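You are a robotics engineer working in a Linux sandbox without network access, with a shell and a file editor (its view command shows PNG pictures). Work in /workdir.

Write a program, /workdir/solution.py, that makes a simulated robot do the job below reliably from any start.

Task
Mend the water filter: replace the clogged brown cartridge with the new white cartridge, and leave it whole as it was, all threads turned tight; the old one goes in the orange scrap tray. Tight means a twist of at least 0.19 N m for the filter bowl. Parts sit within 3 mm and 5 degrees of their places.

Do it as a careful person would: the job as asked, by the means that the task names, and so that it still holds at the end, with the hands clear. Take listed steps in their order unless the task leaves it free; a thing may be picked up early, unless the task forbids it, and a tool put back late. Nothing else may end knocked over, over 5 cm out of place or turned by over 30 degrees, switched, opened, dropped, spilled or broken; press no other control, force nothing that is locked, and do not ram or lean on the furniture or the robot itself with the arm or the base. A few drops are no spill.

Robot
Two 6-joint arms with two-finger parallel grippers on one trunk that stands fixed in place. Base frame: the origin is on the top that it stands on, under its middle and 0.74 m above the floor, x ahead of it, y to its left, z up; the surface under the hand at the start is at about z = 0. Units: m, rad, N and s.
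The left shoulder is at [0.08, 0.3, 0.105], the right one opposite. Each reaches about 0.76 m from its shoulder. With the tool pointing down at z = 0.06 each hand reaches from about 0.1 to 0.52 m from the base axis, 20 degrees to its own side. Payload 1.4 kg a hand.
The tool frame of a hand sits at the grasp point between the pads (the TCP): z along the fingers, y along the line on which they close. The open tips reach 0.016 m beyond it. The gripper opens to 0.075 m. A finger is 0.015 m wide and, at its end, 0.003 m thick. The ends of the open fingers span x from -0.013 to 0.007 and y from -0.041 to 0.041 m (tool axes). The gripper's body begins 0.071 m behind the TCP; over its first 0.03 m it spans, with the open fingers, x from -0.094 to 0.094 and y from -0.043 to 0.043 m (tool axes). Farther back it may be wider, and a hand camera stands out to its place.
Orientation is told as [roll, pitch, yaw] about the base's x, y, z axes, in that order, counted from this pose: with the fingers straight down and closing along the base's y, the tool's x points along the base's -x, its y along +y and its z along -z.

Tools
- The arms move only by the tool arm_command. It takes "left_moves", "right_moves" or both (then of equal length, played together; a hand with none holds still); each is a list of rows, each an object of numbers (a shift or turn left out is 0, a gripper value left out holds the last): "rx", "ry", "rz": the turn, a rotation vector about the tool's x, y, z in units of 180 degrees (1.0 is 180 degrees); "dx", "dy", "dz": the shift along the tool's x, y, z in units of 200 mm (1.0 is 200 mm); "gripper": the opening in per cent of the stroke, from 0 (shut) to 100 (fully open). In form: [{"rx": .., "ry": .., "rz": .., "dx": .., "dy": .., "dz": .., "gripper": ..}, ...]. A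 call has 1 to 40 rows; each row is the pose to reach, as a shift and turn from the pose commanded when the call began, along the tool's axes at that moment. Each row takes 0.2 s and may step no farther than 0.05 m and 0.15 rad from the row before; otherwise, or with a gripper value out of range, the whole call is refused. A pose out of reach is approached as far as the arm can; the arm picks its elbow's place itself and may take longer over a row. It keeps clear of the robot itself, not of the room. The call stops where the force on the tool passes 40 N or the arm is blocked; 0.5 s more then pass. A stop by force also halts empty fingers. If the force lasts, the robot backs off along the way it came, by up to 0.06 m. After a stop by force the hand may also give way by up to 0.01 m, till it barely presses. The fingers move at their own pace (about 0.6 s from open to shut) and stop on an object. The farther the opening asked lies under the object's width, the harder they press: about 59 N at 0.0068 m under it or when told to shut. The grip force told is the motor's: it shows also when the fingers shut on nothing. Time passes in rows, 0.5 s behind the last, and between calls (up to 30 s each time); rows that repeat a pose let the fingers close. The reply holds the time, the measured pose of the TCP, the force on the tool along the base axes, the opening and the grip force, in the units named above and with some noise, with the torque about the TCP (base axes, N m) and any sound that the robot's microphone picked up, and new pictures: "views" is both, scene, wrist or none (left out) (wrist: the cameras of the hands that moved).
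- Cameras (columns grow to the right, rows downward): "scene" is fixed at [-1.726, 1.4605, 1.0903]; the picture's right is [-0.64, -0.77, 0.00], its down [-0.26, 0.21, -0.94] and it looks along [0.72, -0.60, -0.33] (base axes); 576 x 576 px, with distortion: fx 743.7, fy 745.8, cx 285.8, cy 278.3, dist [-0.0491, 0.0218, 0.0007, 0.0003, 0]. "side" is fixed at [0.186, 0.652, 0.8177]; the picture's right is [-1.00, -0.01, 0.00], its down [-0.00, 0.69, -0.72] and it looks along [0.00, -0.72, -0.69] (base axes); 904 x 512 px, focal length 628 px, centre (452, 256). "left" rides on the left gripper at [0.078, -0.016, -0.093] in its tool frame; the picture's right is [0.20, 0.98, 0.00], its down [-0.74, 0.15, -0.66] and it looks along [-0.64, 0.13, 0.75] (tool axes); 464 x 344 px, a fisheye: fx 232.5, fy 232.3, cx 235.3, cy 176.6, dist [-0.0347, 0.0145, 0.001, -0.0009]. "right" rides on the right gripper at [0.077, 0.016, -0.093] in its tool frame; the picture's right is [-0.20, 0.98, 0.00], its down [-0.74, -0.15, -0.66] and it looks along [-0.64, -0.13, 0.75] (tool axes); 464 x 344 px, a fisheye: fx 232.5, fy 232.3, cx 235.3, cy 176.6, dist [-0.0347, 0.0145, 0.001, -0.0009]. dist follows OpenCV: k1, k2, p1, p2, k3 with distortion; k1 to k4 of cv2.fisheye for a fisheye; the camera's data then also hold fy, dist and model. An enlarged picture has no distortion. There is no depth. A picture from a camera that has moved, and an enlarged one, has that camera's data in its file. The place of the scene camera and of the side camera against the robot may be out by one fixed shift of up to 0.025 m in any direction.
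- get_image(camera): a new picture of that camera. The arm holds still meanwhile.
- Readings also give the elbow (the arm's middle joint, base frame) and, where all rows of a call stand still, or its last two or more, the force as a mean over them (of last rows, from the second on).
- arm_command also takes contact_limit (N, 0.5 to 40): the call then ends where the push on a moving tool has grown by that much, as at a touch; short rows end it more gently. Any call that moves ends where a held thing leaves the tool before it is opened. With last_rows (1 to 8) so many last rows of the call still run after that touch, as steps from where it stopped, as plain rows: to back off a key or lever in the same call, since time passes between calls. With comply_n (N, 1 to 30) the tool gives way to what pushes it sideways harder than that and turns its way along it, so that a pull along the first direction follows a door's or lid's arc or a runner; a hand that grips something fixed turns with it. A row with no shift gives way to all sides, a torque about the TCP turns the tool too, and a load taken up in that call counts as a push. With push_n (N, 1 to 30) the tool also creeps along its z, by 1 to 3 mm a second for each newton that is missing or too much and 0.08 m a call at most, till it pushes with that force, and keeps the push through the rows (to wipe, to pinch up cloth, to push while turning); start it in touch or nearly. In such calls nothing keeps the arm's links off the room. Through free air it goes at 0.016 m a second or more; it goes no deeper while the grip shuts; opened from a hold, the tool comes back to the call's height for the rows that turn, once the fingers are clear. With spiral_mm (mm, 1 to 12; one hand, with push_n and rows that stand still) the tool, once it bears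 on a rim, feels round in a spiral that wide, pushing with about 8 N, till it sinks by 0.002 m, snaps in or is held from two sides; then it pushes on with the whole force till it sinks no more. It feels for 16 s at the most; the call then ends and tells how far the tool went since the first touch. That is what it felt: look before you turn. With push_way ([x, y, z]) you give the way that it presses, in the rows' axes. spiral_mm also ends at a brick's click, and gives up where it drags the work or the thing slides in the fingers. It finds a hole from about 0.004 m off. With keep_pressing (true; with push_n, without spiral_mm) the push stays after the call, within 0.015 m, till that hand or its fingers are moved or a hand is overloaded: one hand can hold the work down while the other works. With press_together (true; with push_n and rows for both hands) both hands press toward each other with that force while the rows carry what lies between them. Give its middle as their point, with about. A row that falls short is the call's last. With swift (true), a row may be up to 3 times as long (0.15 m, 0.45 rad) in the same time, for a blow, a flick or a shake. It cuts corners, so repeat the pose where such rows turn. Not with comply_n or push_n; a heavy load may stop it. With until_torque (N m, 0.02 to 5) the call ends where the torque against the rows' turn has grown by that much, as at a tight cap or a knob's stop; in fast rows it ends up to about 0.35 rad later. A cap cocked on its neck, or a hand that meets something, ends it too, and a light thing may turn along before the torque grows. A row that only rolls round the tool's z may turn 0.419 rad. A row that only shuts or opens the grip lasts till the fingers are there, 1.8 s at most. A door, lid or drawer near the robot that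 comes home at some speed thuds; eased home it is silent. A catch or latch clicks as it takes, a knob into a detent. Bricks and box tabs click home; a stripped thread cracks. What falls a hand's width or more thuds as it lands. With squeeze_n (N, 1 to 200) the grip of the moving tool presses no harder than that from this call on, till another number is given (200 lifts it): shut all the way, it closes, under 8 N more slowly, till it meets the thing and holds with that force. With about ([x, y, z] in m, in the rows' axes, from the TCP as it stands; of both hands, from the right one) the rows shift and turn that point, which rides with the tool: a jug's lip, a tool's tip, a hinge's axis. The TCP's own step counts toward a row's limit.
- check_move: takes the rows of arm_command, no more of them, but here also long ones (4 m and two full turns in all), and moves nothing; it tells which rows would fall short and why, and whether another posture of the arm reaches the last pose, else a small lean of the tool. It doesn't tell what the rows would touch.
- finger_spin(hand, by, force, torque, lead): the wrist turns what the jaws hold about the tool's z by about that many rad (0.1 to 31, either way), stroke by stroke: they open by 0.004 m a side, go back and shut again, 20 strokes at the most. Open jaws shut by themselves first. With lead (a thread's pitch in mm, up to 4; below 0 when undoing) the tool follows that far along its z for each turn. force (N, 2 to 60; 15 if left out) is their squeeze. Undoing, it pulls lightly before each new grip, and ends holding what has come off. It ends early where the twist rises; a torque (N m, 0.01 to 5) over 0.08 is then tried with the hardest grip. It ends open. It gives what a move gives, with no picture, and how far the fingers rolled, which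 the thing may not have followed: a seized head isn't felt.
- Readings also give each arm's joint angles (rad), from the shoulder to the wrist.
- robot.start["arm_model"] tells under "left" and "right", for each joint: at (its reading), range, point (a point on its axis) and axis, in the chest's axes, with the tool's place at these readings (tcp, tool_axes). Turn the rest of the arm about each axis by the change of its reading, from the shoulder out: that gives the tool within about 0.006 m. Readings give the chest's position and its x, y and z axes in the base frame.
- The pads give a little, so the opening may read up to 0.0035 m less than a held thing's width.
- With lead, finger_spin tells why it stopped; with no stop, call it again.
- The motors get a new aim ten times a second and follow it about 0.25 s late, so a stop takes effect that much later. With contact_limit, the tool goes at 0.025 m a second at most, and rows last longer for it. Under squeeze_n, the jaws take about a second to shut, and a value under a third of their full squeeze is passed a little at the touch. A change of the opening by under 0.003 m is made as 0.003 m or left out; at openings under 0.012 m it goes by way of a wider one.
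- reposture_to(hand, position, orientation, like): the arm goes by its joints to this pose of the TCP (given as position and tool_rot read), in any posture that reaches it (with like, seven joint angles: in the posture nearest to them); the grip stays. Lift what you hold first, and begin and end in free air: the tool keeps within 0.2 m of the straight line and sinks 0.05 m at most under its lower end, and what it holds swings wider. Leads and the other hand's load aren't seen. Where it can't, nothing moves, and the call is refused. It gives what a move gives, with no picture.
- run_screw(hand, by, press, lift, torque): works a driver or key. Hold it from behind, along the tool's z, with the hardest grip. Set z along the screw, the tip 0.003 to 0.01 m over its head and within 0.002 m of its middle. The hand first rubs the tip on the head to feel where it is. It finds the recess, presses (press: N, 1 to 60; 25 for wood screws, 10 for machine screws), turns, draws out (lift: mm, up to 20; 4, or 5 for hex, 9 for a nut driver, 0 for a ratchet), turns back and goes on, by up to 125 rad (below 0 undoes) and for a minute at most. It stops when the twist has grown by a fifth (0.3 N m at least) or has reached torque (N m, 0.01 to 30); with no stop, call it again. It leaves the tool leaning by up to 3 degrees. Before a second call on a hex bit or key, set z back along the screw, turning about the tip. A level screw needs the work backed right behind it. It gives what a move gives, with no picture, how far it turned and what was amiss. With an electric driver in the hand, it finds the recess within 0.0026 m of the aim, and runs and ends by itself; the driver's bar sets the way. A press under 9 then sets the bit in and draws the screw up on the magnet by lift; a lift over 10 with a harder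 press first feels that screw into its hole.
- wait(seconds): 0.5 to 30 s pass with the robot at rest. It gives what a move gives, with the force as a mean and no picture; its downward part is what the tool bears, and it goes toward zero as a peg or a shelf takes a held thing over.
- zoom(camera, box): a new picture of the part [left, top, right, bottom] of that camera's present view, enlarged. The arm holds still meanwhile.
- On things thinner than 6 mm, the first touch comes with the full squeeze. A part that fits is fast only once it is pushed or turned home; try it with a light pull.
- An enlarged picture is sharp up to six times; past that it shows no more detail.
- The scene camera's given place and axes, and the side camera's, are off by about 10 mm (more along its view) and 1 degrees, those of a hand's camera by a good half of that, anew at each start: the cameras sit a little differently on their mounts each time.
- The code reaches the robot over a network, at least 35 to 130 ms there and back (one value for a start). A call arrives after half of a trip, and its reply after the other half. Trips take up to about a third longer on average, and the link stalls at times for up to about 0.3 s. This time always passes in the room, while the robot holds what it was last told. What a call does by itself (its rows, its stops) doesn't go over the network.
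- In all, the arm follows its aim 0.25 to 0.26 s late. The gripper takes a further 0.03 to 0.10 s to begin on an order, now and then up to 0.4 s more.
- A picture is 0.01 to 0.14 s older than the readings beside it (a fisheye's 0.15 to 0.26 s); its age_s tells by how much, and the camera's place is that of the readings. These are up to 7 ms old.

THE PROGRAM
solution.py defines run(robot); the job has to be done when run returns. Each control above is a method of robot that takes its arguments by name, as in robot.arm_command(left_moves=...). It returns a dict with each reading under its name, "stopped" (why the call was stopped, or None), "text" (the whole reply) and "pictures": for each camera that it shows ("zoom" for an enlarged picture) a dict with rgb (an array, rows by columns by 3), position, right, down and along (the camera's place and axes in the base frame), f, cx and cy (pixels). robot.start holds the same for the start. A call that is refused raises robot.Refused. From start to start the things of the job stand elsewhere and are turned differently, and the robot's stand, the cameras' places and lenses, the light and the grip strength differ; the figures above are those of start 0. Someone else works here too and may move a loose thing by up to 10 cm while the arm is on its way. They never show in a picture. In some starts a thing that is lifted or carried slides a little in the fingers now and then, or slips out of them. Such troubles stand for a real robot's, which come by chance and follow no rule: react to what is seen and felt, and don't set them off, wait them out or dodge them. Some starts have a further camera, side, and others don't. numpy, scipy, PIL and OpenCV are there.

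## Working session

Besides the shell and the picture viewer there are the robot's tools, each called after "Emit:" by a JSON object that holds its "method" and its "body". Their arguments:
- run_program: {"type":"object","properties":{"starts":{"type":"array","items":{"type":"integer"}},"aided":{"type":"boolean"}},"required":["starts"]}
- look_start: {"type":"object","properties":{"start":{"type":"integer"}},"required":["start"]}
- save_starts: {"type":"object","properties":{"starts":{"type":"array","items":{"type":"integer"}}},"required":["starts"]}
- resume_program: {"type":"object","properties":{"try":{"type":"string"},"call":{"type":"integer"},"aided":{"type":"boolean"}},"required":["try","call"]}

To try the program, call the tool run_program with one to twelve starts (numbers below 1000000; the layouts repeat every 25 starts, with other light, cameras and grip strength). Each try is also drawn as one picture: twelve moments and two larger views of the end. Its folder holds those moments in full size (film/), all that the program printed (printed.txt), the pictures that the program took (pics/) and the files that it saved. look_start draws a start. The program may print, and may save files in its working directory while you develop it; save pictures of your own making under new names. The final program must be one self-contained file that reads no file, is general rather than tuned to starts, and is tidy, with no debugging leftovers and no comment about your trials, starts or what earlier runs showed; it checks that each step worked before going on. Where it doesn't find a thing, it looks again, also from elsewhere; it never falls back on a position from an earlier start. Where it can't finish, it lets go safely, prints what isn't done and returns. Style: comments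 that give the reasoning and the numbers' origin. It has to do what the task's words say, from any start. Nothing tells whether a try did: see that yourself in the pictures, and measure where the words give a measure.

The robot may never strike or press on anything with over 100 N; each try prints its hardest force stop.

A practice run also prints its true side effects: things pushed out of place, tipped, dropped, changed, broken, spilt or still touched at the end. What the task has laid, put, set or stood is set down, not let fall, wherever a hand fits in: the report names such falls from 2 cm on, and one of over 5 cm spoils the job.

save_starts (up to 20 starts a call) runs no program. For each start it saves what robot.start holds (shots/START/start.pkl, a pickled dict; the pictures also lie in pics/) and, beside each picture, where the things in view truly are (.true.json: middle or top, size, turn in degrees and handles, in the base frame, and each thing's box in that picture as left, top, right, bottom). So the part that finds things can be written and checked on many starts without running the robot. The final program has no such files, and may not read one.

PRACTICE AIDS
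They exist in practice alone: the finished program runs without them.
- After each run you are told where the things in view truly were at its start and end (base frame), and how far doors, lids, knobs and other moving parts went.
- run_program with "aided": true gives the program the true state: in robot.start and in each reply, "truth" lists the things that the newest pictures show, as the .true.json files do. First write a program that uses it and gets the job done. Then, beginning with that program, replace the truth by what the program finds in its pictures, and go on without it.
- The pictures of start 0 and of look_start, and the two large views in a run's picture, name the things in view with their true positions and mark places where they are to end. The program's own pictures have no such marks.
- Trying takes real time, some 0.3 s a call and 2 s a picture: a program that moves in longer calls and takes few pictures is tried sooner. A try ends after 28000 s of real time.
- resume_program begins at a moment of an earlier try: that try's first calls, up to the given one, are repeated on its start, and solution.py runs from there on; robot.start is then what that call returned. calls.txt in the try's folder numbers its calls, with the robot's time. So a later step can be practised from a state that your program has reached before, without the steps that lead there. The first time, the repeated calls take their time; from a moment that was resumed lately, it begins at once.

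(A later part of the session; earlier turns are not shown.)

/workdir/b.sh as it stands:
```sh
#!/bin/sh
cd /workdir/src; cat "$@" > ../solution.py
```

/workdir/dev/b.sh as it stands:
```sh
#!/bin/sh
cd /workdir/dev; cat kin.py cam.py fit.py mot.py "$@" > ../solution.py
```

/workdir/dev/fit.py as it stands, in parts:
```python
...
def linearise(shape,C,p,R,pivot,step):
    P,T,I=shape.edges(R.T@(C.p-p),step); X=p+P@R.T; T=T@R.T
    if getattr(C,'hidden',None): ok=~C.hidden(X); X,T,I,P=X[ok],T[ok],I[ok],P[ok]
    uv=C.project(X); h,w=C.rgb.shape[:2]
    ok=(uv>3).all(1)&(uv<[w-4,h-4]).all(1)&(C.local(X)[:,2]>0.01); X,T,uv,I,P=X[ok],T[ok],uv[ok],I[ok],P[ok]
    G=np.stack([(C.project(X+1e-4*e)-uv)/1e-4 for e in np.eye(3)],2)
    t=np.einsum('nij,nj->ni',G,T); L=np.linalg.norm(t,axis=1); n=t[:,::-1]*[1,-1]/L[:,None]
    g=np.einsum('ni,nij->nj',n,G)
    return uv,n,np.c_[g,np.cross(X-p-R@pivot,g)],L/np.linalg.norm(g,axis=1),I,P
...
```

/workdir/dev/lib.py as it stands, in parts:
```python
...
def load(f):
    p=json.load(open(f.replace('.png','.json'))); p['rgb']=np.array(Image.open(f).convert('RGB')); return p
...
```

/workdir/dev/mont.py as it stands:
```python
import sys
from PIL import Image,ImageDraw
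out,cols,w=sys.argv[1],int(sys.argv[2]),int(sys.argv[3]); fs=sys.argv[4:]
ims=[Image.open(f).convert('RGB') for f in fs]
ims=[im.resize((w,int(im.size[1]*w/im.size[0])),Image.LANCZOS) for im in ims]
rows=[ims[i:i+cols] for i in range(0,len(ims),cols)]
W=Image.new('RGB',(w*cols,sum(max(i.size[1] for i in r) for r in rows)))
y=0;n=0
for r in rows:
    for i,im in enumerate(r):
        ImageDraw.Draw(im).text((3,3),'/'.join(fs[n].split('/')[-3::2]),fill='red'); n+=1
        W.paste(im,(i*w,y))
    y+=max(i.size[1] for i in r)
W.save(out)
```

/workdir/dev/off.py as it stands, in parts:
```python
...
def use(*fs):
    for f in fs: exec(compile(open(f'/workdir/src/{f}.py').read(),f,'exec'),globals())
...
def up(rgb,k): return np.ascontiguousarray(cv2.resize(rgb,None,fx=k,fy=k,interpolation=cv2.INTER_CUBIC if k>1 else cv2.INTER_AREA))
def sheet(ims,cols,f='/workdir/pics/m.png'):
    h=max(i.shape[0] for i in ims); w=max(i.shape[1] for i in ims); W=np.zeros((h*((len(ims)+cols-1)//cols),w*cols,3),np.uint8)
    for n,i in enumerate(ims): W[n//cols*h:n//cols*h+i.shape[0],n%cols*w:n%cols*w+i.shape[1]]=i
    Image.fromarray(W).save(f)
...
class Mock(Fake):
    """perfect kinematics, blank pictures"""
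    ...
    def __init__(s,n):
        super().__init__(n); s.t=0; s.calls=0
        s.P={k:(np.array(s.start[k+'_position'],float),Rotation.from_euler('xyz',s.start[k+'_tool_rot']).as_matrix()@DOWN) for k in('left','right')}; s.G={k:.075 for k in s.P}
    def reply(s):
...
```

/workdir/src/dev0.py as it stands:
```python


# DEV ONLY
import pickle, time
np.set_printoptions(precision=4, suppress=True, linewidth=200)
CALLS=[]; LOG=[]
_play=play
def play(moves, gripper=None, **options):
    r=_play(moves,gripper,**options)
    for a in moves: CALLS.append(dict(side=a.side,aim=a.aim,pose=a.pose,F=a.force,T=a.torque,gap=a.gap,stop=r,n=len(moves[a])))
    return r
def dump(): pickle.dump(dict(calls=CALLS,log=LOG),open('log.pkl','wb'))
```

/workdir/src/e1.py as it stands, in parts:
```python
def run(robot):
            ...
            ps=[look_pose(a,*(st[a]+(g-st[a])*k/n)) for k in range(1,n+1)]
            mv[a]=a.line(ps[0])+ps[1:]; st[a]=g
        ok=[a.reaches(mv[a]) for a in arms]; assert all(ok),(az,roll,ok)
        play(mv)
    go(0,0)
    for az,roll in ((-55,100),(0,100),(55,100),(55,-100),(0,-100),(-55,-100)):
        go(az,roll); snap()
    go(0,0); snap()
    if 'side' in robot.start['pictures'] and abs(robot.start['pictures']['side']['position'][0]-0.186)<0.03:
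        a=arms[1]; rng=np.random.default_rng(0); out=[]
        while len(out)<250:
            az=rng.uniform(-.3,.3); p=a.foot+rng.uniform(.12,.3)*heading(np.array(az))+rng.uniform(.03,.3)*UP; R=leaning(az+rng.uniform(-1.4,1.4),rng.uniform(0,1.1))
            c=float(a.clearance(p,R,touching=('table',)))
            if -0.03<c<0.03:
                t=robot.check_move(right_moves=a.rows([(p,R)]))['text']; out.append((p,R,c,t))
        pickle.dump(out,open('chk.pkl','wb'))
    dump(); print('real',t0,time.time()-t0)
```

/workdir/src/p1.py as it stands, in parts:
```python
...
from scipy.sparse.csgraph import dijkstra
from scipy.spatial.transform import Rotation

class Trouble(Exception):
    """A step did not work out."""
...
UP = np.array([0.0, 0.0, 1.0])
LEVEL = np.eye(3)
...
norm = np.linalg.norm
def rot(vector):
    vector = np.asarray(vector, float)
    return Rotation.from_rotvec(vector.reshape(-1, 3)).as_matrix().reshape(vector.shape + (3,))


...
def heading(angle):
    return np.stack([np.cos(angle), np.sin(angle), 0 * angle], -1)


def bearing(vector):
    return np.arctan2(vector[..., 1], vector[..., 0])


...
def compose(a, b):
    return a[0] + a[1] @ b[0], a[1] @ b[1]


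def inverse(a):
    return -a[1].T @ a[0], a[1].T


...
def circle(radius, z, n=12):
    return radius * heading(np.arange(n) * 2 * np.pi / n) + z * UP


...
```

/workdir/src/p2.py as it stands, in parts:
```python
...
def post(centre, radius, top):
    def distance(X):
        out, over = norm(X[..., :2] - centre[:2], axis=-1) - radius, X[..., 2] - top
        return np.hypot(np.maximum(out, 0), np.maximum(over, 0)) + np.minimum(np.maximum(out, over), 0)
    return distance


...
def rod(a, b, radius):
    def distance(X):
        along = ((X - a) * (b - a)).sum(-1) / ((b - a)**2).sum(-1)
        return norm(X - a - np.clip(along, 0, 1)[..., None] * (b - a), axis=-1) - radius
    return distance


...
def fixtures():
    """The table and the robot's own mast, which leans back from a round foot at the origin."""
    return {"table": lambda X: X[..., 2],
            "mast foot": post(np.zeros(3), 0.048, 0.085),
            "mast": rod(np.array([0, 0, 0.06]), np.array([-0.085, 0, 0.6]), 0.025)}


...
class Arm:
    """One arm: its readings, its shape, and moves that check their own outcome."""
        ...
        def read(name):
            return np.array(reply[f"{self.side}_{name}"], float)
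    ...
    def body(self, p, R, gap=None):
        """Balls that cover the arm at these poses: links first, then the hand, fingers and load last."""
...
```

View /workdir/pics/m.png

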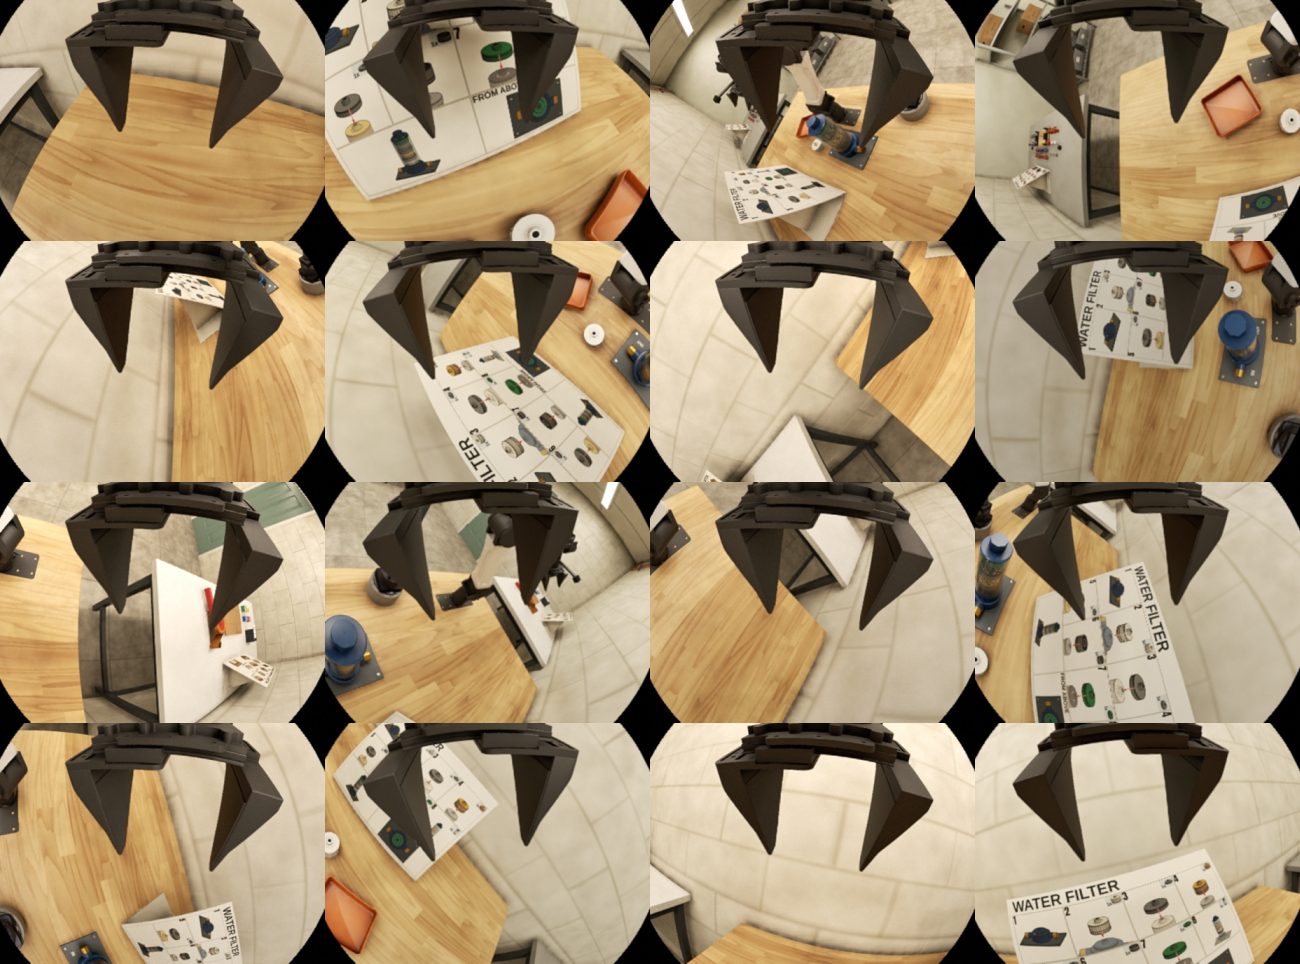

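```bash
cd /workdir && cat > dev/t14.py <<'EOF'
exec(open('/workdir/dev/off.py').read()); use('p1','p2')
C=pickle.load(open('/workdir/runs/019_start0/chk.pkl','rb'))
m=Mock(0); room=fixtures(); a=Arm(m,'right',room); b=Arm(m,'left',room); a.other,b.other=b,a
p=np.array([x[0] for x in C]); R=np.array([x[1] for x in C]); ok=np.array(['every row' in x[3] for x in C])
cen,rad,room_=a.body(p,R)
hand=cen[:,13:]; r=rad[13:]
d1=post(a.foot,.05,.14)(hand)-r; d2=rod(cen[:,:1],cen[:,5:6],.03)(hand)-r
d3=np.minimum(room['mast foot'](cen)-rad,room['mast'](cen)-rad)
for i in np.argsort(np.minimum(d1.min(1),d2.min(1))):
    d=min(d1[i].min(),d2[i].min())
    if (not ok[i] and d>0.008) or (ok[i] and d<0.002): print(ok[i],'foot %.3f(%d) upper %.3f(%d) mast %.3f'%(d1[i].min(),d1[i].argmin(),d2[i].min(),d2[i].argmin(),d3[i].min()),(cen[i,13+9]-a.foot).round(3),(cen[i,11]-a.foot).round(3), C[i][3].split('short by')[-1][:24] if not ok[i] else '')
EOF
python dev/t14.py | cut -c1-150
```

```text
True foot -0.002(12) upper 0.016(12) mast 0.149 [ 0.085 -0.016  0.263] [ 0.064 -0.036  0.293] 
True foot -0.002(25) upper 0.014(25) mast 0.144 [0.104 0.049 0.229] [0.091 0.064 0.266] 
True foot -0.002(12) upper 0.013(12) mast 0.215 [ 0.156 -0.007  0.212] [ 0.142 -0.014  0.251] 
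True foot -0.001(12) upper 0.009(12) mast 0.215 [ 0.122 -0.022  0.227] [ 0.1   -0.009  0.26 ] 
True foot 0.000(18) upper 0.012(16) mast 0.213 [0.125 0.01  0.219] [0.121 0.    0.259] 
False foot 0.009(12) upper 0.035(9) mast 0.202 [0.098 0.043 0.156] [0.062 0.038 0.176]  0.089 m and 0.07 rad; n
False foot 0.010(12) upper 0.015(12) mast 0.212 [0.144 0.002 0.187] [0.118 0.009 0.219]  0.038 m and 0.035 rad; 
False foot 0.010(12) upper 0.013(12) mast 0.215 [ 0.119 -0.019  0.243] [ 0.083 -0.012  0.265]  0.018 m and 0.017 rad; 
False foot 0.010(12) upper 0.046(12) mast 0.142 [ 0.115 -0.045  0.154] [ 0.079 -0.048  0.175]  0.084 m and 0.052 rad; 
False foot 0.010(12) upper 0.023(8) mast 0.167 [ 0.108 -0.014  0.149] [ 0.089 -0.04   0.176]  0.106 m and 0.314 rad; 
False foot 0.010(12) upper 0.012(12) mast 0.121 [ 0.112 -0.065  0.209] [ 0.085 -0.073  0.24 ]  0.026 m and 0.035 rad; 
False foot 0.010(18) upper 0.013(18) mast 0.172 [ 0.121 -0.036  0.183] [ 0.11  -0.059  0.217]  0.009 m and 0.035 rad; 
False foot 0.011(12) upper 0.028(8) mast 0.101 [ 0.093 -0.053  0.163] [ 0.062 -0.074  0.183]  0.096 m and 0.209 rad; 
False foot 0.011(12) upper 0.033(11) mast 0.212 [ 0.134 -0.006  0.155] [0.107 0.005 0.185]  0.064 m and 0.087 rad; 
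False foot 0.012(11) upper 0.025(10) mast 0.191 [0.1   0.024 0.153] [0.072 0.038 0.181]  0.03 m and 0.052 rad; n
False foot 0.012(12) upper 0.021(11) mast 0.213 [ 0.122 -0.013  0.185] [0.095 0.003 0.213]  0.042 m and 0.07 rad; n
False foot 0.013(12) upper 0.031(9) mast 0.199 [0.103 0.032 0.145] [0.07  0.04  0.169]  0.086 m and 0.07 rad; n
False foot 0.014(12) upper 0.016(12) mast 0.201 [ 0.179 -0.04   0.205] [ 0.159 -0.04   0.241]  0.004 m and 0.0 rad; no
False foot 0.015(12) upper 0.020(12) mast 0.188 [0.116 0.051 0.199] [0.086 0.052 0.227]  0.021 m and 0.0 rad; no
False foot 0.016(12) upper 0.031(12) mast 0.195 [ 0.124 -0.028  0.181] [ 0.088 -0.028  0.202]  0.045 m and 0.035 rad; 
False foot 0.017(12) upper 0.025(11) mast 0.190 [0.121 0.034 0.167] [0.093 0.041 0.198]  0.006 m and 0.0 rad; no
False foot 0.017(12) upper 0.025(12) mast 0.198 [ 0.144 -0.013  0.184] [ 0.118 -0.029  0.213]  0.054 m and 0.105 rad; 
False foot 0.018(12) upper 0.031(12) mast 0.213 [ 0.136 -0.007  0.18 ] [0.104 0.002 0.206]  0.042 m and 0.035 rad; 
False foot 0.019(12) upper 0.040(12) mast 0.129 [ 0.125 -0.061  0.167] [ 0.09  -0.063  0.191]  0.066 m and 0.017 rad; 
False foot 0.020(12) upper 0.025(12) mast 0.197 [ 0.127 -0.037  0.204] [ 0.093 -0.028  0.226]  0.029 m and 0.035 rad; 
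False foot 0.021(18) upper 0.032(8) mast 0.185 [ 0.095 -0.082  0.142] [ 0.069 -0.108  0.162]  0.044 m and 0.122 rad; 
False foot 0.022(12) upper 0.022(12) mast 0.159 [ 0.145 -0.054  0.217] [ 0.114 -0.058  0.245]  0.015 m and 0.0 rad; no
```

```bash
cd /workdir && for r in 009 010 011 012 013; do echo $r $(ls runs/${r}_start6/pics | grep png | tr '\n' ' ' | cut -c1-400); done
```

```text
009 126_scene.png 129_scene.png 131_scene.png 133_scene.png 135_scene.png 137_scene.png 139_scene.png 141_scene.png 142_right.png 143_zoom.png 147_scene.png 149_scene.png 159_scene.png 162_scene.png 163_right.png 169_right.png 170_zoom.png 171_zoom.png 172_zoom.png 178_right.png 179_zoom.png 180_zoom.png 181_zoom.png 186_right.png 187_zoom.png 188_zoom.png 189_zoom.png 190_zoom.png 191_zoom.png 192_sc
010 197_scene.png 200_scene.png 201_zoom.png 202_zoom.png 204_scene.png 206_scene.png 208_scene.png 210_scene.png 211_zoom.png 212_zoom.png 213_zoom.png 215_scene.png 220_scene.png 221_zoom.png 223_scene.png 224_zoom.png 225_zoom.png 227_scene.png 230_scene.png 231_right.png
011 198_scene.png 204_zoom.png 206_scene.png 207_zoom.png 210_scene.png 218_zoom.png 220_scene.png 221_zoom.png 224_scene.png 232_zoom.png 234_scene.png 235_zoom.png 238_scene.png
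012 198_scene.png 203_zoom.png 205_scene.png 207_scene.png 210_scene.png 216_zoom.png 218_scene.png 220_scene.png 223_scene.png 229_zoom.png 231_scene.png 233_scene.png 236_scene.png 242_zoom.png 244_scene.png 246_scene.png 249_scene.png
013 198_scene.png 206_zoom.png 209_scene.png 216_zoom.png 218_scene.png 225_zoom.png 227_scene.png 228_zoom.png 231_scene.png 238_zoom.png 240_scene.png 241_zoom.png 244_scene.png 251_zoom.png 253_scene.png 254_zoom.png 257_scene.png
```

```bash
cd /workdir && python dev/mont.py pics/m.png 3 440 runs/009_start6/pics/163_right.png runs/009_start6/pics/169_right.png runs/009_start6/pics/186_right.png runs/010_start6/pics/231_right.png runs/013_start6/pics/251_zoom.png runs/013_start6/pics/241_zoom.png; cat dev/t9.py | head -40; cat dev/t12.py | head -30
```

```text
__name__='x'; exec(open('/workdir/dev/t8.py').read())
for s,h,pts,y0,sg in ((0,'left',dict(apex=((490,127),(1010,222)),ik=((500,160),(982,275)),ok1=((395,232),(1088,345)),ok2=((108,470),(1272,595)),cor=((78,533),(1308,705)),icor=((257,590),(1180,708)),cre=((297,520),(1148,630))),0,-1),
      (21,'right',dict(apex=((1097,1060),(527,1160)),ik=((1087,1120),(560,1222)),ok1=((1215,1170),(435,1298)),ok2=((1535,1432),(232,1560)),cor=((1575,1503),(187,1688)),icor=((1387,1568),(322,1700)),cre=((1342,1490),(357,1608))),976,1)):
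    C=toolcam(s,h); p0=C.p.copy(); R0=C.R.copy()
    U=np.array([[[a[0]/4+39.625,(a[1]-y0)/4+99.625] for a in ab] for ab in pts.values()])
    def f(v):
        C.p=p0+v[:3]; C.R=rot(v[3:6])@R0; X=v[6:].reshape(-1,3)
        w=np.array([2,.3,.7,.7,1,1,1])[:,None]
        return np.r_[((C.project(X*[1,sg,1])-U[:,0])*w).ravel(),((C.project(X*[1,-sg,1])-U[:,1])*w).ravel(),v[:3]/.005,v[3:6]/.01,(X[0]-[.006,.039,.016])/1e-4]
    r=least_squares(f,np.r_[np.zeros(6),np.tile([0,.04,0],7)]); print(r.x[:3]*1000,np.degrees(r.x[3:6])); print(list(pts)); print((r.x[6:].reshape(-1,3)*1000).round(1)); print(r.fun[:28].round(1))
    e={'left':((403,745),(935,708)),'right':((1183,1745),(610,1708))}[h]
    for a,s_ in zip(e,(sg,-sg)):
        d=C.rays(np.array([a[0]/4+39.625,(a[1]-y0)/4+99.625])); print('inner end',((C.p+d*(s_*.0385-C.p[1])/d[1])*1000).round(1))
exec(open('/workdir/dev/off.py').read()); use('p1','p2')
for s in range(25):
    T=truth(s); room=fixtures(); c,y=T['leaflet']
    n=np.array([0,-.265,.125]); n/=norm(n)
    room['leaflet']=convex((c,yawed(y)),[(n,-0.097*n[1]),((1,0,0),.21),((-1,0,0),.21),((0,0,1),.265),((0,1,0),.03)])
    room['filter']=post(T['filter'][0],.035,.18)
    arms=[Arm(Fake(s),h,room) for h in ('left','right')]; arms[0].other,arms[1].other=arms[::-1]
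    print(s,[(round(float(a.clearance(*a.pose)),3),round(a.path_clearance(rise(a)[1:]),3),len(rise(a))) for a in arms],end=' ' if s%2==0 else '\n')
```

View /workdir/pics/m.png

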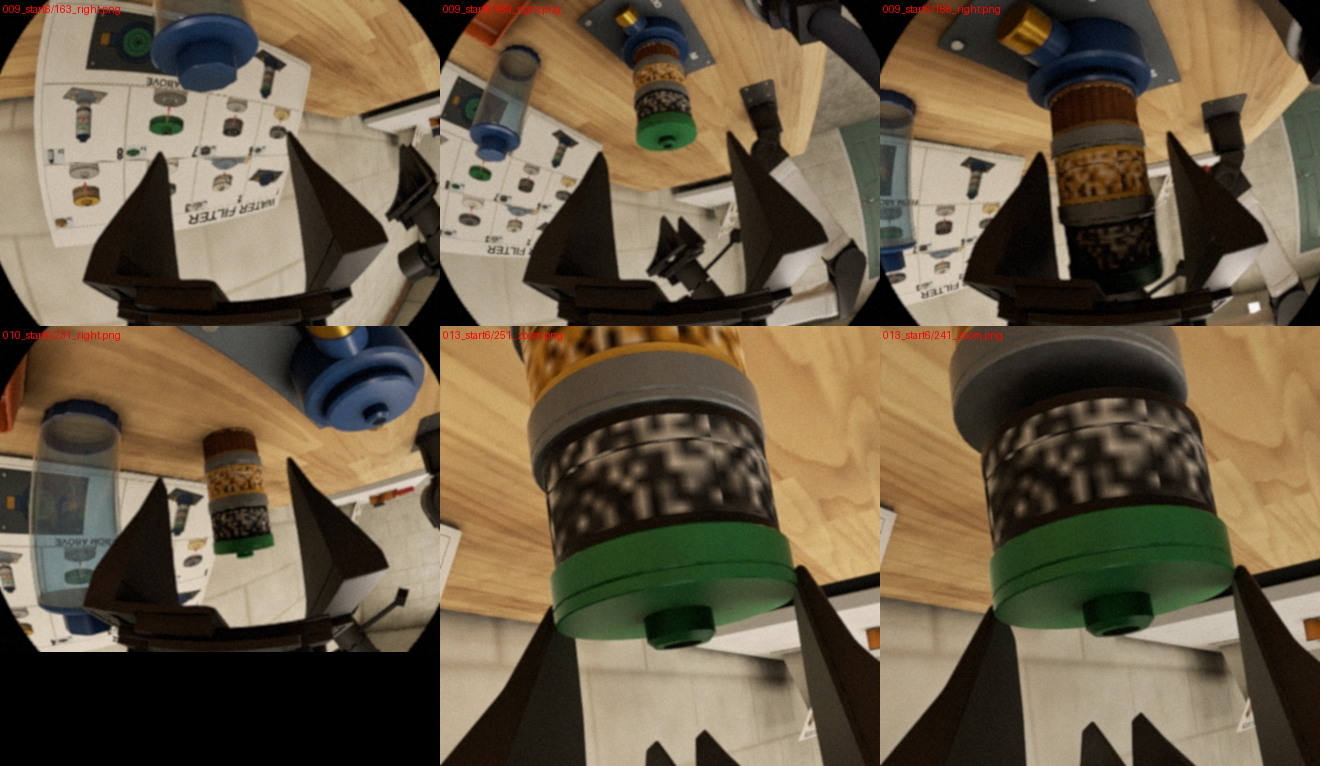

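```bash
cd /workdir && python - <<'EOF'
s=open('src/e1.py').read()
a=s.index("    if 'side' in robot.start"); b=s.index("    dump();")
open('src/e1.py','w').write(s[:a]+s[b:])
EOF
./b.sh p1.py p2.py dev0.py e1.py
```

```text
(no output)
```

Emit:
{"method": "run_program", "body": {"starts": [2,3,9,16,11]}}

```text
start 2: the program ran to its end; ended at 48 s after 41 calls; force stops 0; side effects: none; picture: runs/020_start2/film.png
truly, at the start (base frame, m): white cartridge middle [0.351, -0.107, 0.016], turned -36.0 degrees; mesh screen middle [0.4, -0.279, 0.076], turned 135.0 degrees; resin cartridge middle [0.4, -0.279, 0.093], turned 135.0 degrees; mesh screen middle [0.4, -0.279, 0.111], turned 135.0 degrees; carbon cartridge middle [0.4, -0.279, 0.128], turned 135.0 degrees; top strainer middle [0.4, -0.279, 0.146], turned 135.0 degrees; filter bowl middle [0.4, -0.279, 0.107], turned 135.0 degrees; clogged brown cartridge middle [0.4, -0.279, 0.058], turned 135.0 degrees; orange scrap tray top [0.161, -0.018, 0.004], turned 130.0 degrees; filter leaflet middle [0.307, -0.521, 0.133], turned 154.0 degrees; orange scrap tray middle [0.161, -0.018, 0.014], turned 130.0 degrees
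truly, at the end (base frame, m): white cartridge middle [0.351, -0.107, 0.016], turned -36.0 degrees; mesh screen middle [0.4, -0.279, 0.076], turned 135.0 degrees; resin cartridge middle [0.4, -0.279, 0.093], turned 135.0 degrees; mesh screen middle [0.4, -0.279, 0.111], turned 135.0 degrees; carbon cartridge middle [0.4, -0.279, 0.128], turned 135.0 degrees; top strainer middle [0.4, -0.279, 0.146], turned 135.0 degrees; filter bowl middle [0.4, -0.279, 0.107], turned 135.0 degrees; clogged brown cartridge middle [0.4, -0.279, 0.058], turned 135.0 degrees; orange scrap tray top [0.161, -0.018, 0.004], turned 130.0 degrees; filter leaflet middle [0.307, -0.52, 0.133], turned 154.0 degrees
real 1798581114.525196 37.63415741920471

start 3: the program ran to its end; ended at 41 s after 41 calls; force stops 0; side effects: none; picture: runs/020_start3/film.png
truly, at the start (base frame, m): white cartridge middle [0.021, 0.09, 0.016], turned 175.0 degrees; mesh screen middle [0.165, 0.23, 0.076], turned -90.0 degrees; resin cartridge middle [0.165, 0.229, 0.093], turned -91.0 degrees; mesh screen middle [0.166, 0.229, 0.111], turned -91.0 degrees; carbon cartridge middle [0.166, 0.228, 0.128], turned -94.0 degrees; top strainer middle [0.166, 0.229, 0.146], turned -93.0 degrees; filter bowl middle [0.165, 0.23, 0.107], turned -87.0 degrees; clogged brown cartridge middle [0.165, 0.23, 0.058], turned -90.0 degrees; filter leaflet middle [0.417, 0.342, 0.133], turned -70.0 degrees; orange scrap tray middle [0.219, -0.097, 0.014], turned -112.0 degrees
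truly, at the end (base frame, m): white cartridge middle [0.021, 0.09, 0.016], turned 175.0 degrees; mesh screen middle [0.165, 0.23, 0.076], turned -90.0 degrees; resin cartridge middle [0.165, 0.229, 0.093], turned -91.0 degrees; mesh screen middle [0.166, 0.229, 0.111], turned -91.0 degrees; carbon cartridge middle [0.166, 0.228, 0.128], turned -94.0 degrees; top strainer middle [0.166, 0.229, 0.146], turned -93.0 degrees; filter bowl middle [0.165, 0.23, 0.107], turned -87.0 degrees; clogged brown cartridge middle [0.165, 0.23, 0.058], turned -90.0 degrees; filter leaflet middle [0.417, 0.342, 0.133], turned -70.0 degrees; orange scrap tray middle [0.219, -0.097, 0.014], turned -112.0 degrees
real 1798581116.9219449 33.50043272972107

start 9: the program ran to its end; ended at 44 s after 41 calls; force stops 0; side effects: none; picture: runs/020_start9/film.png
truly, at the start (base frame, m): white cartridge middle [0.044, 0.143, 0.016], turned 126.0 degrees; mesh screen middle [0.165, 0.23, 0.076], turned -90.0 degrees; resin cartridge middle [0.165, 0.229, 0.093], turned -91.0 degrees; mesh screen middle [0.166, 0.229, 0.111], turned -91.0 degrees; carbon cartridge middle [0.166, 0.228, 0.128], turned -94.0 degrees; top strainer middle [0.166, 0.229, 0.146], turned -93.0 degrees; filter bowl middle [0.165, 0.23, 0.107], turned -87.0 degrees; clogged brown cartridge middle [0.165, 0.23, 0.058], turned -90.0 degrees; filter leaflet middle [0.415, 0.351, 0.133], turned -89.0 degrees; orange scrap tray middle [0.174, -0.022, 0.014], turned 20.0 degrees
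truly, at the end (base frame, m): white cartridge middle [0.044, 0.143, 0.016], turned 126.0 degrees; mesh screen middle [0.165, 0.23, 0.076], turned -90.0 degrees; resin cartridge middle [0.165, 0.229, 0.093], turned -91.0 degrees; mesh screen middle [0.166, 0.229, 0.111], turned -91.0 degrees; carbon cartridge middle [0.166, 0.228, 0.128], turned -94.0 degrees; top strainer middle [0.166, 0.229, 0.146], turned -93.0 degrees; filter bowl middle [0.165, 0.23, 0.107], turned -87.0 degrees; clogged brown cartridge middle [0.165, 0.23, 0.058], turned -90.0 degrees; filter leaflet middle [0.415, 0.351, 0.133], turned -89.0 degrees; orange scrap tray middle [0.174, -0.022, 0.014], turned 20.0 degrees
real 1798581116.008525 36.11536502838135

start 16: the program ran to its end; ended at 42 s after 41 calls; force stops 0; side effects: none; picture: runs/020_start16/film.png
truly, at the start (base frame, m): white cartridge middle [0.06, -0.147, 0.016], turned -34.0 degrees; mesh screen middle [0.165, -0.07, 0.076], turned -90.0 degrees; resin cartridge middle [0.165, -0.07, 0.093], turned -90.0 degrees; mesh screen middle [0.165, -0.07, 0.111], turned -90.0 degrees; carbon cartridge middle [0.165, -0.07, 0.128], turned -90.0 degrees; filter bowl middle [0.165, -0.07, 0.107], turned -90.0 degrees; clogged brown cartridge middle [0.165, -0.07, 0.058], turned -90.0 degrees; orange scrap tray top [0.204, -0.241, 0.004], turned -71.0 degrees; orange scrap tray middle [0.204, -0.241, 0.014], turned -71.0 degrees; filter leaflet middle [0.452, -0.164, 0.133], turned -102.0 degrees
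truly, at the end (base frame, m): white cartridge middle [0.06, -0.147, 0.016], turned -34.0 degrees; mesh screen middle [0.165, -0.07, 0.076], turned -90.0 degrees; resin cartridge middle [0.165, -0.07, 0.093], turned -90.0 degrees; mesh screen middle [0.165, -0.07, 0.111], turned -90.0 degrees; carbon cartridge middle [0.165, -0.07, 0.128], turned -90.0 degrees; filter bowl middle [0.165, -0.07, 0.107], turned -90.0 degrees; clogged brown cartridge middle [0.165, -0.07, 0.058], turned -90.0 degrees; orange scrap tray top [0.204, -0.241, 0.004], turned -71.0 degrees; filter leaflet middle [0.452, -0.164, 0.133], turned -102.0 degrees; orange scrap tray middle [0.204, -0.241, 0.014], turned -71.0 degrees
real 1798581114.4352474 34.28821778297424

start 11: the program ran to its end; ended at 42 s after 41 calls; force stops 0; side effects: none; picture: runs/020_start11/film.png
truly, at the start (base frame, m): white cartridge middle [0.014, 0.116, 0.016], turned -162.0 degrees; mesh screen middle [0.165, 0.13, 0.076], turned -90.0 degrees; resin cartridge middle [0.165, 0.13, 0.093], turned -90.0 degrees; mesh screen middle [0.165, 0.13, 0.111], turned -90.0 degrees; carbon cartridge middle [0.165, 0.13, 0.128], turned -90.0 degrees; top strainer middle [0.165, 0.13, 0.146], turned -90.0 degrees; filter bowl middle [0.165, 0.13, 0.107], turned -90.0 degrees; clogged brown cartridge middle [0.165, 0.13, 0.058], turned -90.0 degrees; orange scrap tray top [0.191, -0.094, 0.004], turned -58.0 degrees; filter leaflet middle [0.469, 0.071, 0.133], turned -79.0 degrees; orange scrap tray middle [0.191, -0.094, 0.014], turned -58.0 degrees
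truly, at the end (base frame, m): white cartridge middle [0.014, 0.116, 0.016], turned -162.0 degrees; mesh screen middle [0.165, 0.13, 0.076], turned -90.0 degrees; resin cartridge middle [0.165, 0.13, 0.093], turned -90.0 degrees; mesh screen middle [0.165, 0.13, 0.111], turned -90.0 degrees; carbon cartridge middle [0.165, 0.13, 0.128], turned -90.0 degrees; top strainer middle [0.165, 0.13, 0.146], turned -90.0 degrees; filter bowl middle [0.165, 0.13, 0.107], turned -90.0 degrees; clogged brown cartridge middle [0.165, 0.13, 0.058], turned -90.0 degrees; orange scrap tray top [0.191, -0.094, 0.004], turned -58.0 degrees; filter leaflet middle [0.469, 0.071, 0.133], turned -79.0 degrees; orange scrap tray middle [0.191, -0.094, 0.014], turned -58.0 degrees
real 1798581126.185836 33.54433727264404
```

```bash
cd /workdir && cat > dev/t13.py <<'EOF'
exec(open('/workdir/dev/off.py').read()); use('p1','p2')
ims=[]
for s in (2,3,9,16,11):
    L=pickle.load(open(f'/workdir/runs/020_start{s}/log.pkl','rb'))['log']
    ims+=[up(L[k]['pic']['rgb'][::-1,::-1],.55) for k in (2,5,7,9,10,12)]
sheet(ims,6)
EOF
python dev/t13.py
```

```text
(no output)
```

View /workdir/pics/m.png

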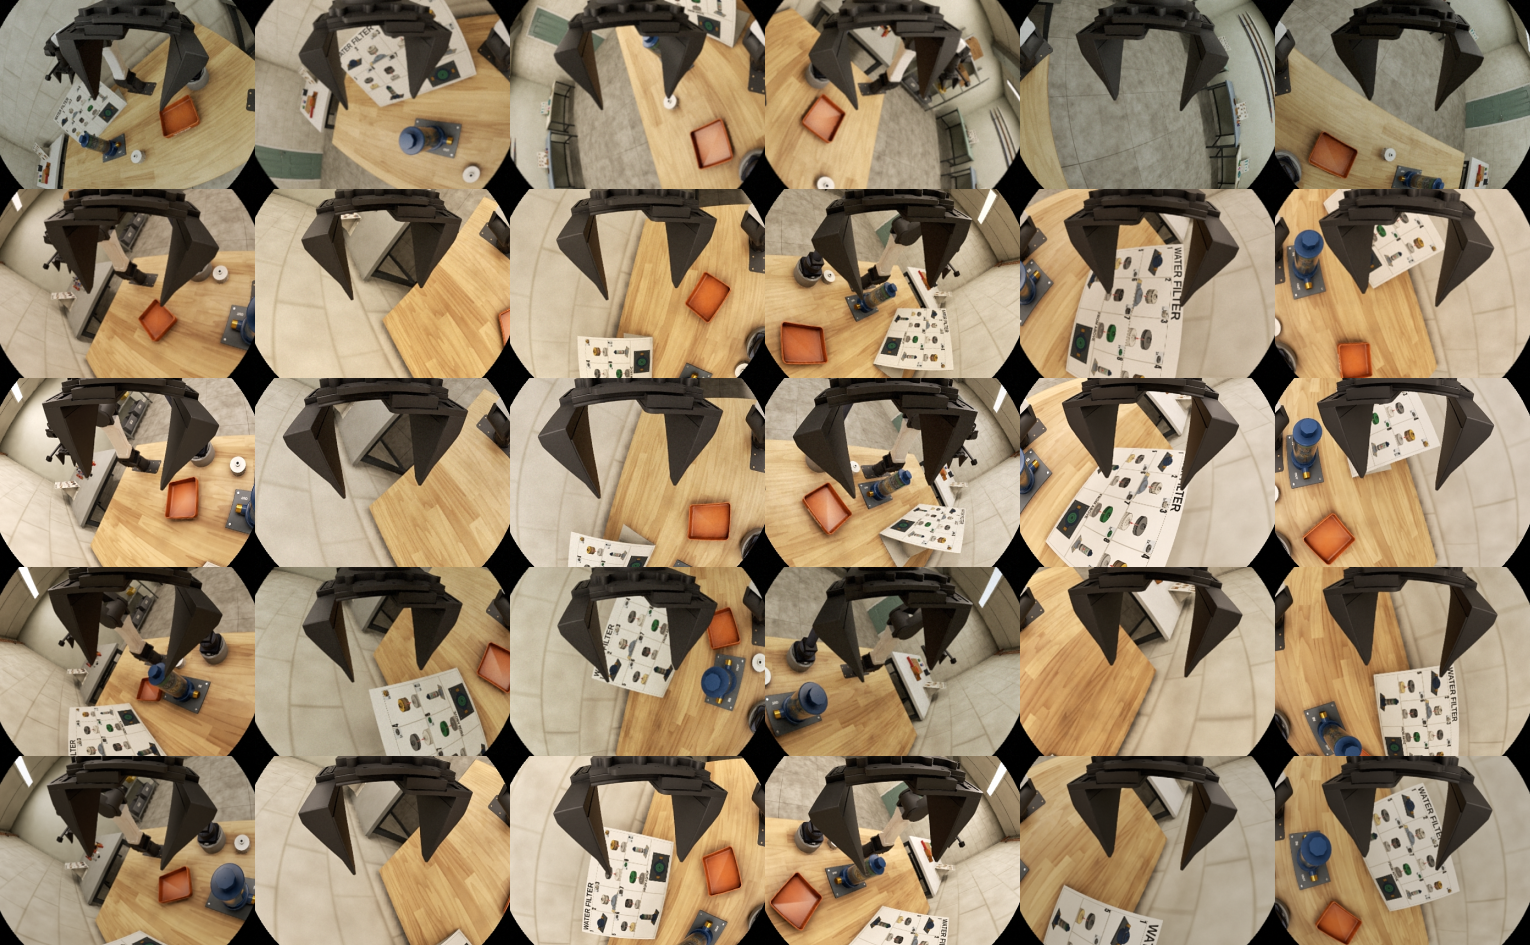

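```bash
cd /workdir && cat > src/p3.py <<'EOF'


# ------------------------------------------------------------------ shapes

class Shape:
    """The outline of a thing about its own z axis.

    Drums (radius, bottom, top) hide what is behind them. Rings (radius, z), the two
    flanks of walls (radius, bottom, top) and straight lines (from, to) show as edges.
    """

    def __init__(self, drums=(), rings=(), walls=(), lines=()):
        self.drums, self.rings, self.walls, self.lines = map(list, (drums, rings, walls, lines))

    def __add__(self, other):
        return Shape(self.drums + other.drums, self.rings + other.rings,
                     self.walls + other.walls, self.lines + other.lines)

    def raised(self, by):
        return Shape([(r, a + by, b + by) for r, a, b in self.drums], [(r, z + by) for r, z in self.rings],
                     [(r, a + by, b + by) for r, a, b in self.walls],
                     [(a + by * UP, b + by * UP) for a, b in self.lines])

    def edges(self, eye, step):
        """Points about step apart on the edges that show from eye, and the edges' directions there."""
        points, tangents, lines = [], [], list(self.lines)
        for radius, z in self.rings:
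            ring = circle(radius, z, int(2 * np.pi * radius / step) + 6)
            points.append(ring)
            tangents.append(np.cross(UP, ring) / radius)
        for radius, bottom, top in self.walls:
            flank = np.arccos(min(radius / norm(eye[:2]), 1))
            for side in radius * heading(bearing(eye) + np.array([flank, -flank])):
                lines.append((side + bottom * UP, side + top * UP))
        for a, b in lines:
            n = int(norm(b - a) / step) + 1
            points.append(a + np.outer((np.arange(n) + 0.5) / n, b - a))
            tangents.append(np.tile((b - a) / norm(b - a), (n, 1)))
        points, tangents = np.vstack(points), np.vstack(tangents)
        shown = ~self.hides(points, eye)
        return points[shown], tangents[shown]

    def hides(self, points, eye):
        way, hidden = eye - points + 1e-9, np.zeros(len(points), bool)
        a, b, c = ((u[:, :2] * v[:, :2]).sum(1) for u, v in ((way, way), (points, way), (points, points)))
        for radius, bottom, top in self.drums:  # shrunk a little, so as not to hide its own edges
            root = np.sqrt(np.maximum(b * b - a * (c - (radius - 2e-4)**2), 0))
            caps = np.sort([(bottom + 1e-4 - points[:, 2]) / way[:, 2], (top - 1e-4 - points[:, 2]) / way[:, 2]], 0)
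            hidden |= np.minimum((root - b) / a, caps[1]).clip(None, 1) > np.maximum((-root - b) / a, caps[0]).clip(0)
        return hidden


def drum(radius, bottom, top):
    return Shape([(radius, bottom, top)], [(radius, bottom), (radius, top)], [(radius, bottom, top)])


def polygon(corners, closed=True):
    corners = np.array(corners, float)
    return Shape(lines=list(zip(corners, np.roll(corners, -1, 0)))[:None if closed else -1])


def rectangle(half_x, half_y, z):
    return np.array([[half_x, half_y, z], [-half_x, half_y, z], [-half_x, -half_y, z], [half_x, -half_y, z]])


# The fingers at full opening (x, y, z in mm, tool axes), measured from the hand cameras'
# pictures: three edges that always show, and the corners of one finger and of the palm.
FINGER_EDGES = ([(5, 38, 15.8), (-3, 37.5, 14.4)], [(-5, 37.1, 13), (-45, 38.6, -36)],
                [(6, 40.5, 15), (8.1, 43.7, -12)], [(7.4, 45, -14), (-4, 68.8, -41)])
FINGER_CORNERS = np.array([(7, 36.5, 17), (-4, 36.5, 16), (7, 42, 17), (-57, 37.5, -48), (15, 37.5, -66),
                           (-4, 71, -41), (-12, 74, -50), (8, 62, -70), (-60, 58, -70)]) / 1000
PALM_CORNERS = np.array(list(itertools.product((-96, 8), (-62, 62), (-68, -110)))) / 1000
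FULL_OPENING = 0.075


# ------------------------------------------------------------------- views

class View:
    """A hand camera's picture, placed by the arm's readings and the camera's measured mount."""

    def __init__(self, arm, picture):
        self.arm, self.rgb, self.tool = arm, picture["rgb"], arm.pose
        axes = Rotation.from_matrix(np.transpose([picture[k] for k in ("right", "down", "along")])).as_matrix()
        in_tool = compose(inverse(arm.pose), (np.array(picture["position"], float), axes))
        self.eye, self.axes = compose(compose(arm.pose, arm.mount), in_tool)
        self.focal = np.array([picture["f"], picture.get("fy", picture["f"])])
        self.centre, self.lens = np.array([picture["cx"], picture["cy"]]), np.r_[1, picture["dist"][:4]]
        finger = FINGER_CORNERS - [0, (FULL_OPENING - arm.gap) / 2, 0]
        self.hand = [ConvexHull(corners).equations for corners in (finger, finger * [1, -1, 1], PALM_CORNERS)]
        self.screens = []  # (shape, pose) of whatever else stands in the way
        # Logarithms make edges and colours the same in light and shade. Colour edges count double.
        logs = np.log(self.rgb.astype(np.float32) + 25)
        self.soft = cv2.GaussianBlur(2 * logs - logs.mean(2, keepdims=True), (0, 0), 0.8)

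    def project(self, X):
        local = (X - self.eye) @ self.axes
        off = norm(local[..., :2], axis=-1) + 1e-12
        angle = np.arctan2(off, local[..., 2])
        bent = angle * np.polyval(self.lens[::-1], np.minimum(angle**2, 2.5))
        return local[..., :2] * (bent / off)[..., None] * self.focal + self.centre

    def shows(self, X):
        """Which points are inside the picture, whose corners past 1.07 rad are black, and not hidden."""
        pixels = self.project(X)
        shown = ((pixels > 4) & (pixels < np.array(self.rgb.shape[1::-1]) - 5)).all(-1)
        shown &= norm((pixels - self.centre) / self.focal, axis=-1) < 1.0
        eye, local = ((Y - self.tool[0]) @ self.tool[1] for Y in (self.eye, X))
        for faces in self.hand:
            rate = (local - eye) @ faces[:, :3].T
            crossing = -(faces[:, :3] @ eye + faces[:, 3]) / (rate + 1e-12)
            shown &= np.where(rate < 0, crossing, 0).max(-1) > np.where(rate < 0, 1, crossing).min(-1).clip(None, 1)
        for shape, (p, R) in self.screens:
            shown &= ~shape.hides((X - p) @ R, (self.eye - p) @ R)
        return shown

    def outline(self, shape, pose, pivot, step):
        """The shape's edges in the picture: pixels, normals, weights, and how they answer to its motion."""
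        p, R = pose
        points, tangents = shape.edges((self.eye - p) @ R, step)
        X = p + points @ R.T
        shown = self.shows(X)
        X, tangents = X[shown], tangents[shown] @ R.T
        pixels = self.project(X)
        slopes = np.stack([(self.project(X + 1e-4 * axis) - pixels) / 1e-4 for axis in LEVEL], 2)
        along = np.einsum("nij,nj->ni", slopes, tangents)
        normals = along[:, ::-1] * [1, -1] / norm(along, axis=1)[:, None]
        across = np.einsum("ni,nij->nj", normals, slopes)
        weights = norm(along, axis=1) / norm(across, axis=1)  # an edge seen end-on counts for little
        return pixels, normals, weights, np.hstack([across, np.cross(X - p - R @ pivot, across)])

    def contrast(self, pixels, normals, reach):
        """Edge strength across each point, out to reach pixels either way."""
        lines = pixels[:, None] + np.arange(-reach - 1, reach + 2)[:, None] * normals[:, None]
        total = 0
        for aside in (-2.5, -0.8, 0.8, 2.5):  # averaging along the edge mutes grain and speckle
            at = (lines + aside * (normals[:, ::-1] * [1, -1])[:, None]).astype(np.float32)
            total = total + cv2.remap(self.soft, at, None, cv2.INTER_LINEAR, borderMode=cv2.BORDER_REPLICATE)
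        return norm(total[:, 2:] - total[:, :-2], axis=2) / 8

    def fit(self, shape, pose, spread, pivot=np.zeros(3), step=0.003):
        """Lays the shape on the picture's edges. Returns its pose and the share of edges that match.

        The columns of spread are the likely errors of pose: a shift of pivot and a turn about it.
        """
        rng, moved, size = np.random.default_rng(0), np.zeros(spread.shape[1]), spread.shape[1]
        for stage, scale in enumerate((1, 0.3, 0, 0, 0, 0)):
            pixels, normals, weights, slopes = self.outline(shape, pose, pivot, step if scale else step / 2)
            if len(pixels) < 15:
                return pose, 0.0
            slopes, each = slopes @ spread, np.arange(len(pixels))
            if scale:  # a random search over the whole spread, on edges that are blurred less and less
                scatter = scale * np.sqrt((slopes**2).sum(1).mean())
                reach = int(3.2 * scatter) + 5
                edges = self.contrast(pixels, normals, reach)
                edges /= edges + 0.05
                trials = rng.normal(size=(4000, size)) * scale
                for turn in range(7):
                    blur = max(1, scatter / 6 * 0.6**turn)
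                    ridge = cv2.GaussianBlur(edges, (0, 1), blur) - cv2.GaussianBlur(edges, (0, 1), 3 * blur + 2)
                    ridge = np.pad(ridge / (ridge.std() + 1e-9), ((0, 0), (1, 1)))
                    at = np.rint(trials @ slopes.T).astype(int).clip(-reach - 1, reach + 1) + reach + 1
                    score = ridge[each, at] @ weights / weights.sum() - 0.015 * ((trials + moved)**2).sum(1)
                    best = trials[np.argsort(-score)[:40]]
                    jitter = rng.normal(size=(1000, size)) * rng.uniform(0.08, 0.4, (1000, 1)) * scale * 0.65**turn
                    trials = np.vstack([best, np.repeat(best, 25, 0) + jitter])
                change = best[0]
            else:  # then least squares on the nearest edge, with strays weighted down
                reach = max(3, 7 - stage)
                edges, steps = self.contrast(pixels, normals, reach), np.arange(-reach, reach + 1)
                k = np.argmax(edges * np.exp(-0.5 * (steps / reach)**2), 1).clip(1, 2 * reach - 1)
                before, peak, after = (edges[each, k + d] for d in (-1, 0, 1))
                found = (peak >= np.maximum(before, after)) * weights * peak**2 / (peak**2 + 0.03**2)
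                offsets = steps[k] + (0.5 * (before - after) / np.minimum(before - 2 * peak + after, -1e-6)).clip(-1, 1)
                change = np.zeros(size)
                for _ in range(5):
                    weighted = slopes.T * found / (1 + (offsets - slopes @ change)**2)**2 / 4
                    change = np.linalg.solve(weighted @ slopes + np.eye(size), weighted @ offsets - moved)
            moved, motion = moved + change, spread @ change
            R = rot(motion[3:]) @ pose[1]
            pose = pose[0] + motion[:3] + (pose[1] - R) @ pivot, R
        return pose, float(found @ (abs(offsets - slopes @ change) < 1.2) / weights.sum())


def likely(shift, turn, axes=LEVEL):
    """A spread for View.fit from standard errors along and about the given axes."""
    return np.kron(np.eye(2), axes) * np.r_[np.broadcast_to(shift, 3), np.broadcast_to(turn, 3)]


def measure_mount(arm, picture):
    """The camera sits about 5 mm and 0.6 degrees off its given place; its own fingers show which way."""
    view = View(arm, picture)
    view.hand = []
    fingers = Shape(lines=[np.array(edge) * [1, side, 1] / 1000 for edge in FINGER_EDGES for side in (1, -1)])
    seen, match = view.fit(fingers, arm.pose, likely(0.005, 0.01), (view.eye - arm.pose[0]) @ arm.pose[1], 0.002)
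    if match < 0.6:
        raise Trouble(f"the {arm.side} camera doesn't show its fingers")
    arm.mount = compose(inverse(seen), arm.pose)
    return match
EOF
sed -i 's/^from scipy.spatial.transform import Rotation/from scipy.spatial import ConvexHull\nfrom scipy.spatial.transform import Rotation/' src/p1.py
cat >> dev/off.py <<'EOF'
def mkarms(s):
    m=Mock(s); room=fixtures(); arms=[Arm(m,h,room) for h in ('left','right')]; arms[0].other,arms[1].other=arms[::-1]; return m,room,arms
def dots(im,uv,k=1,col=(255,255,0),r=12):
    for u in uv: cv2.circle(im,tuple(np.round(((u+0.5)*k-0.5)*16).astype(int)),r,col,-1,cv2.LINE_AA,4)
    return im
def overlay(v,shape,pose,im=None,k=1,col=(255,255,0),step=.003):
    im=up(v.rgb,k) if im is None else im
    return dots(im,v.outline(shape,pose,np.zeros(3),step)[0],k,col)
def maskim(v):
    g=np.stack(np.meshgrid(np.linspace(-1.1,1.1,400),np.linspace(-.8,.8,300)),-1).reshape(-1,2); t=norm(g,axis=1)[:,None]
    X=v.eye+np.c_[g/t*np.sin(t),np.cos(t)]@v.axes.T; sh=v.shows(X); im=v.rgb.copy(); uv=np.rint(v.project(X[~sh])).astype(int)
    ok=(uv>=0).all(1)&(uv<[464,344]).all(1); uv=uv[ok][::3]; im[uv[:,1],uv[:,0]]=(0,255,255); return im
EOF
cat > dev/t15.py <<'EOF'
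exec(open('/workdir/dev/off.py').read()); use('p1','p2','p3')
Q=[];ims=[];t0=time.time()
for s in range(25):
    m,room,arms=mkarms(s)
    for a in arms:
        Q.append(measure_mount(a,m.start['pictures'][a.side]))
        if s in(0,7): ims.append(up(maskim(View(a,m.start['pictures'][a.side])),1.4))
print(np.round(Q,2),time.time()-t0); sheet(ims,2)
EOF
python dev/t15.py
```

```text
[0.87 0.82 0.79 0.94 0.81 0.81 0.72 0.77 0.73 0.76 0.88 0.82 0.74 0.78 0.73 0.82 0.73 0.82 0.76 0.81 0.76 0.94 0.76 0.72 0.78 0.8  0.75 0.74 0.8  0.73 0.78 0.78 0.8  0.74 0.75 0.8  0.86 0.8  0.87
 0.92 0.79 0.83 0.87 0.87 0.73 0.8  0.8  0.68 0.71 0.78] 2.2142343521118164
```

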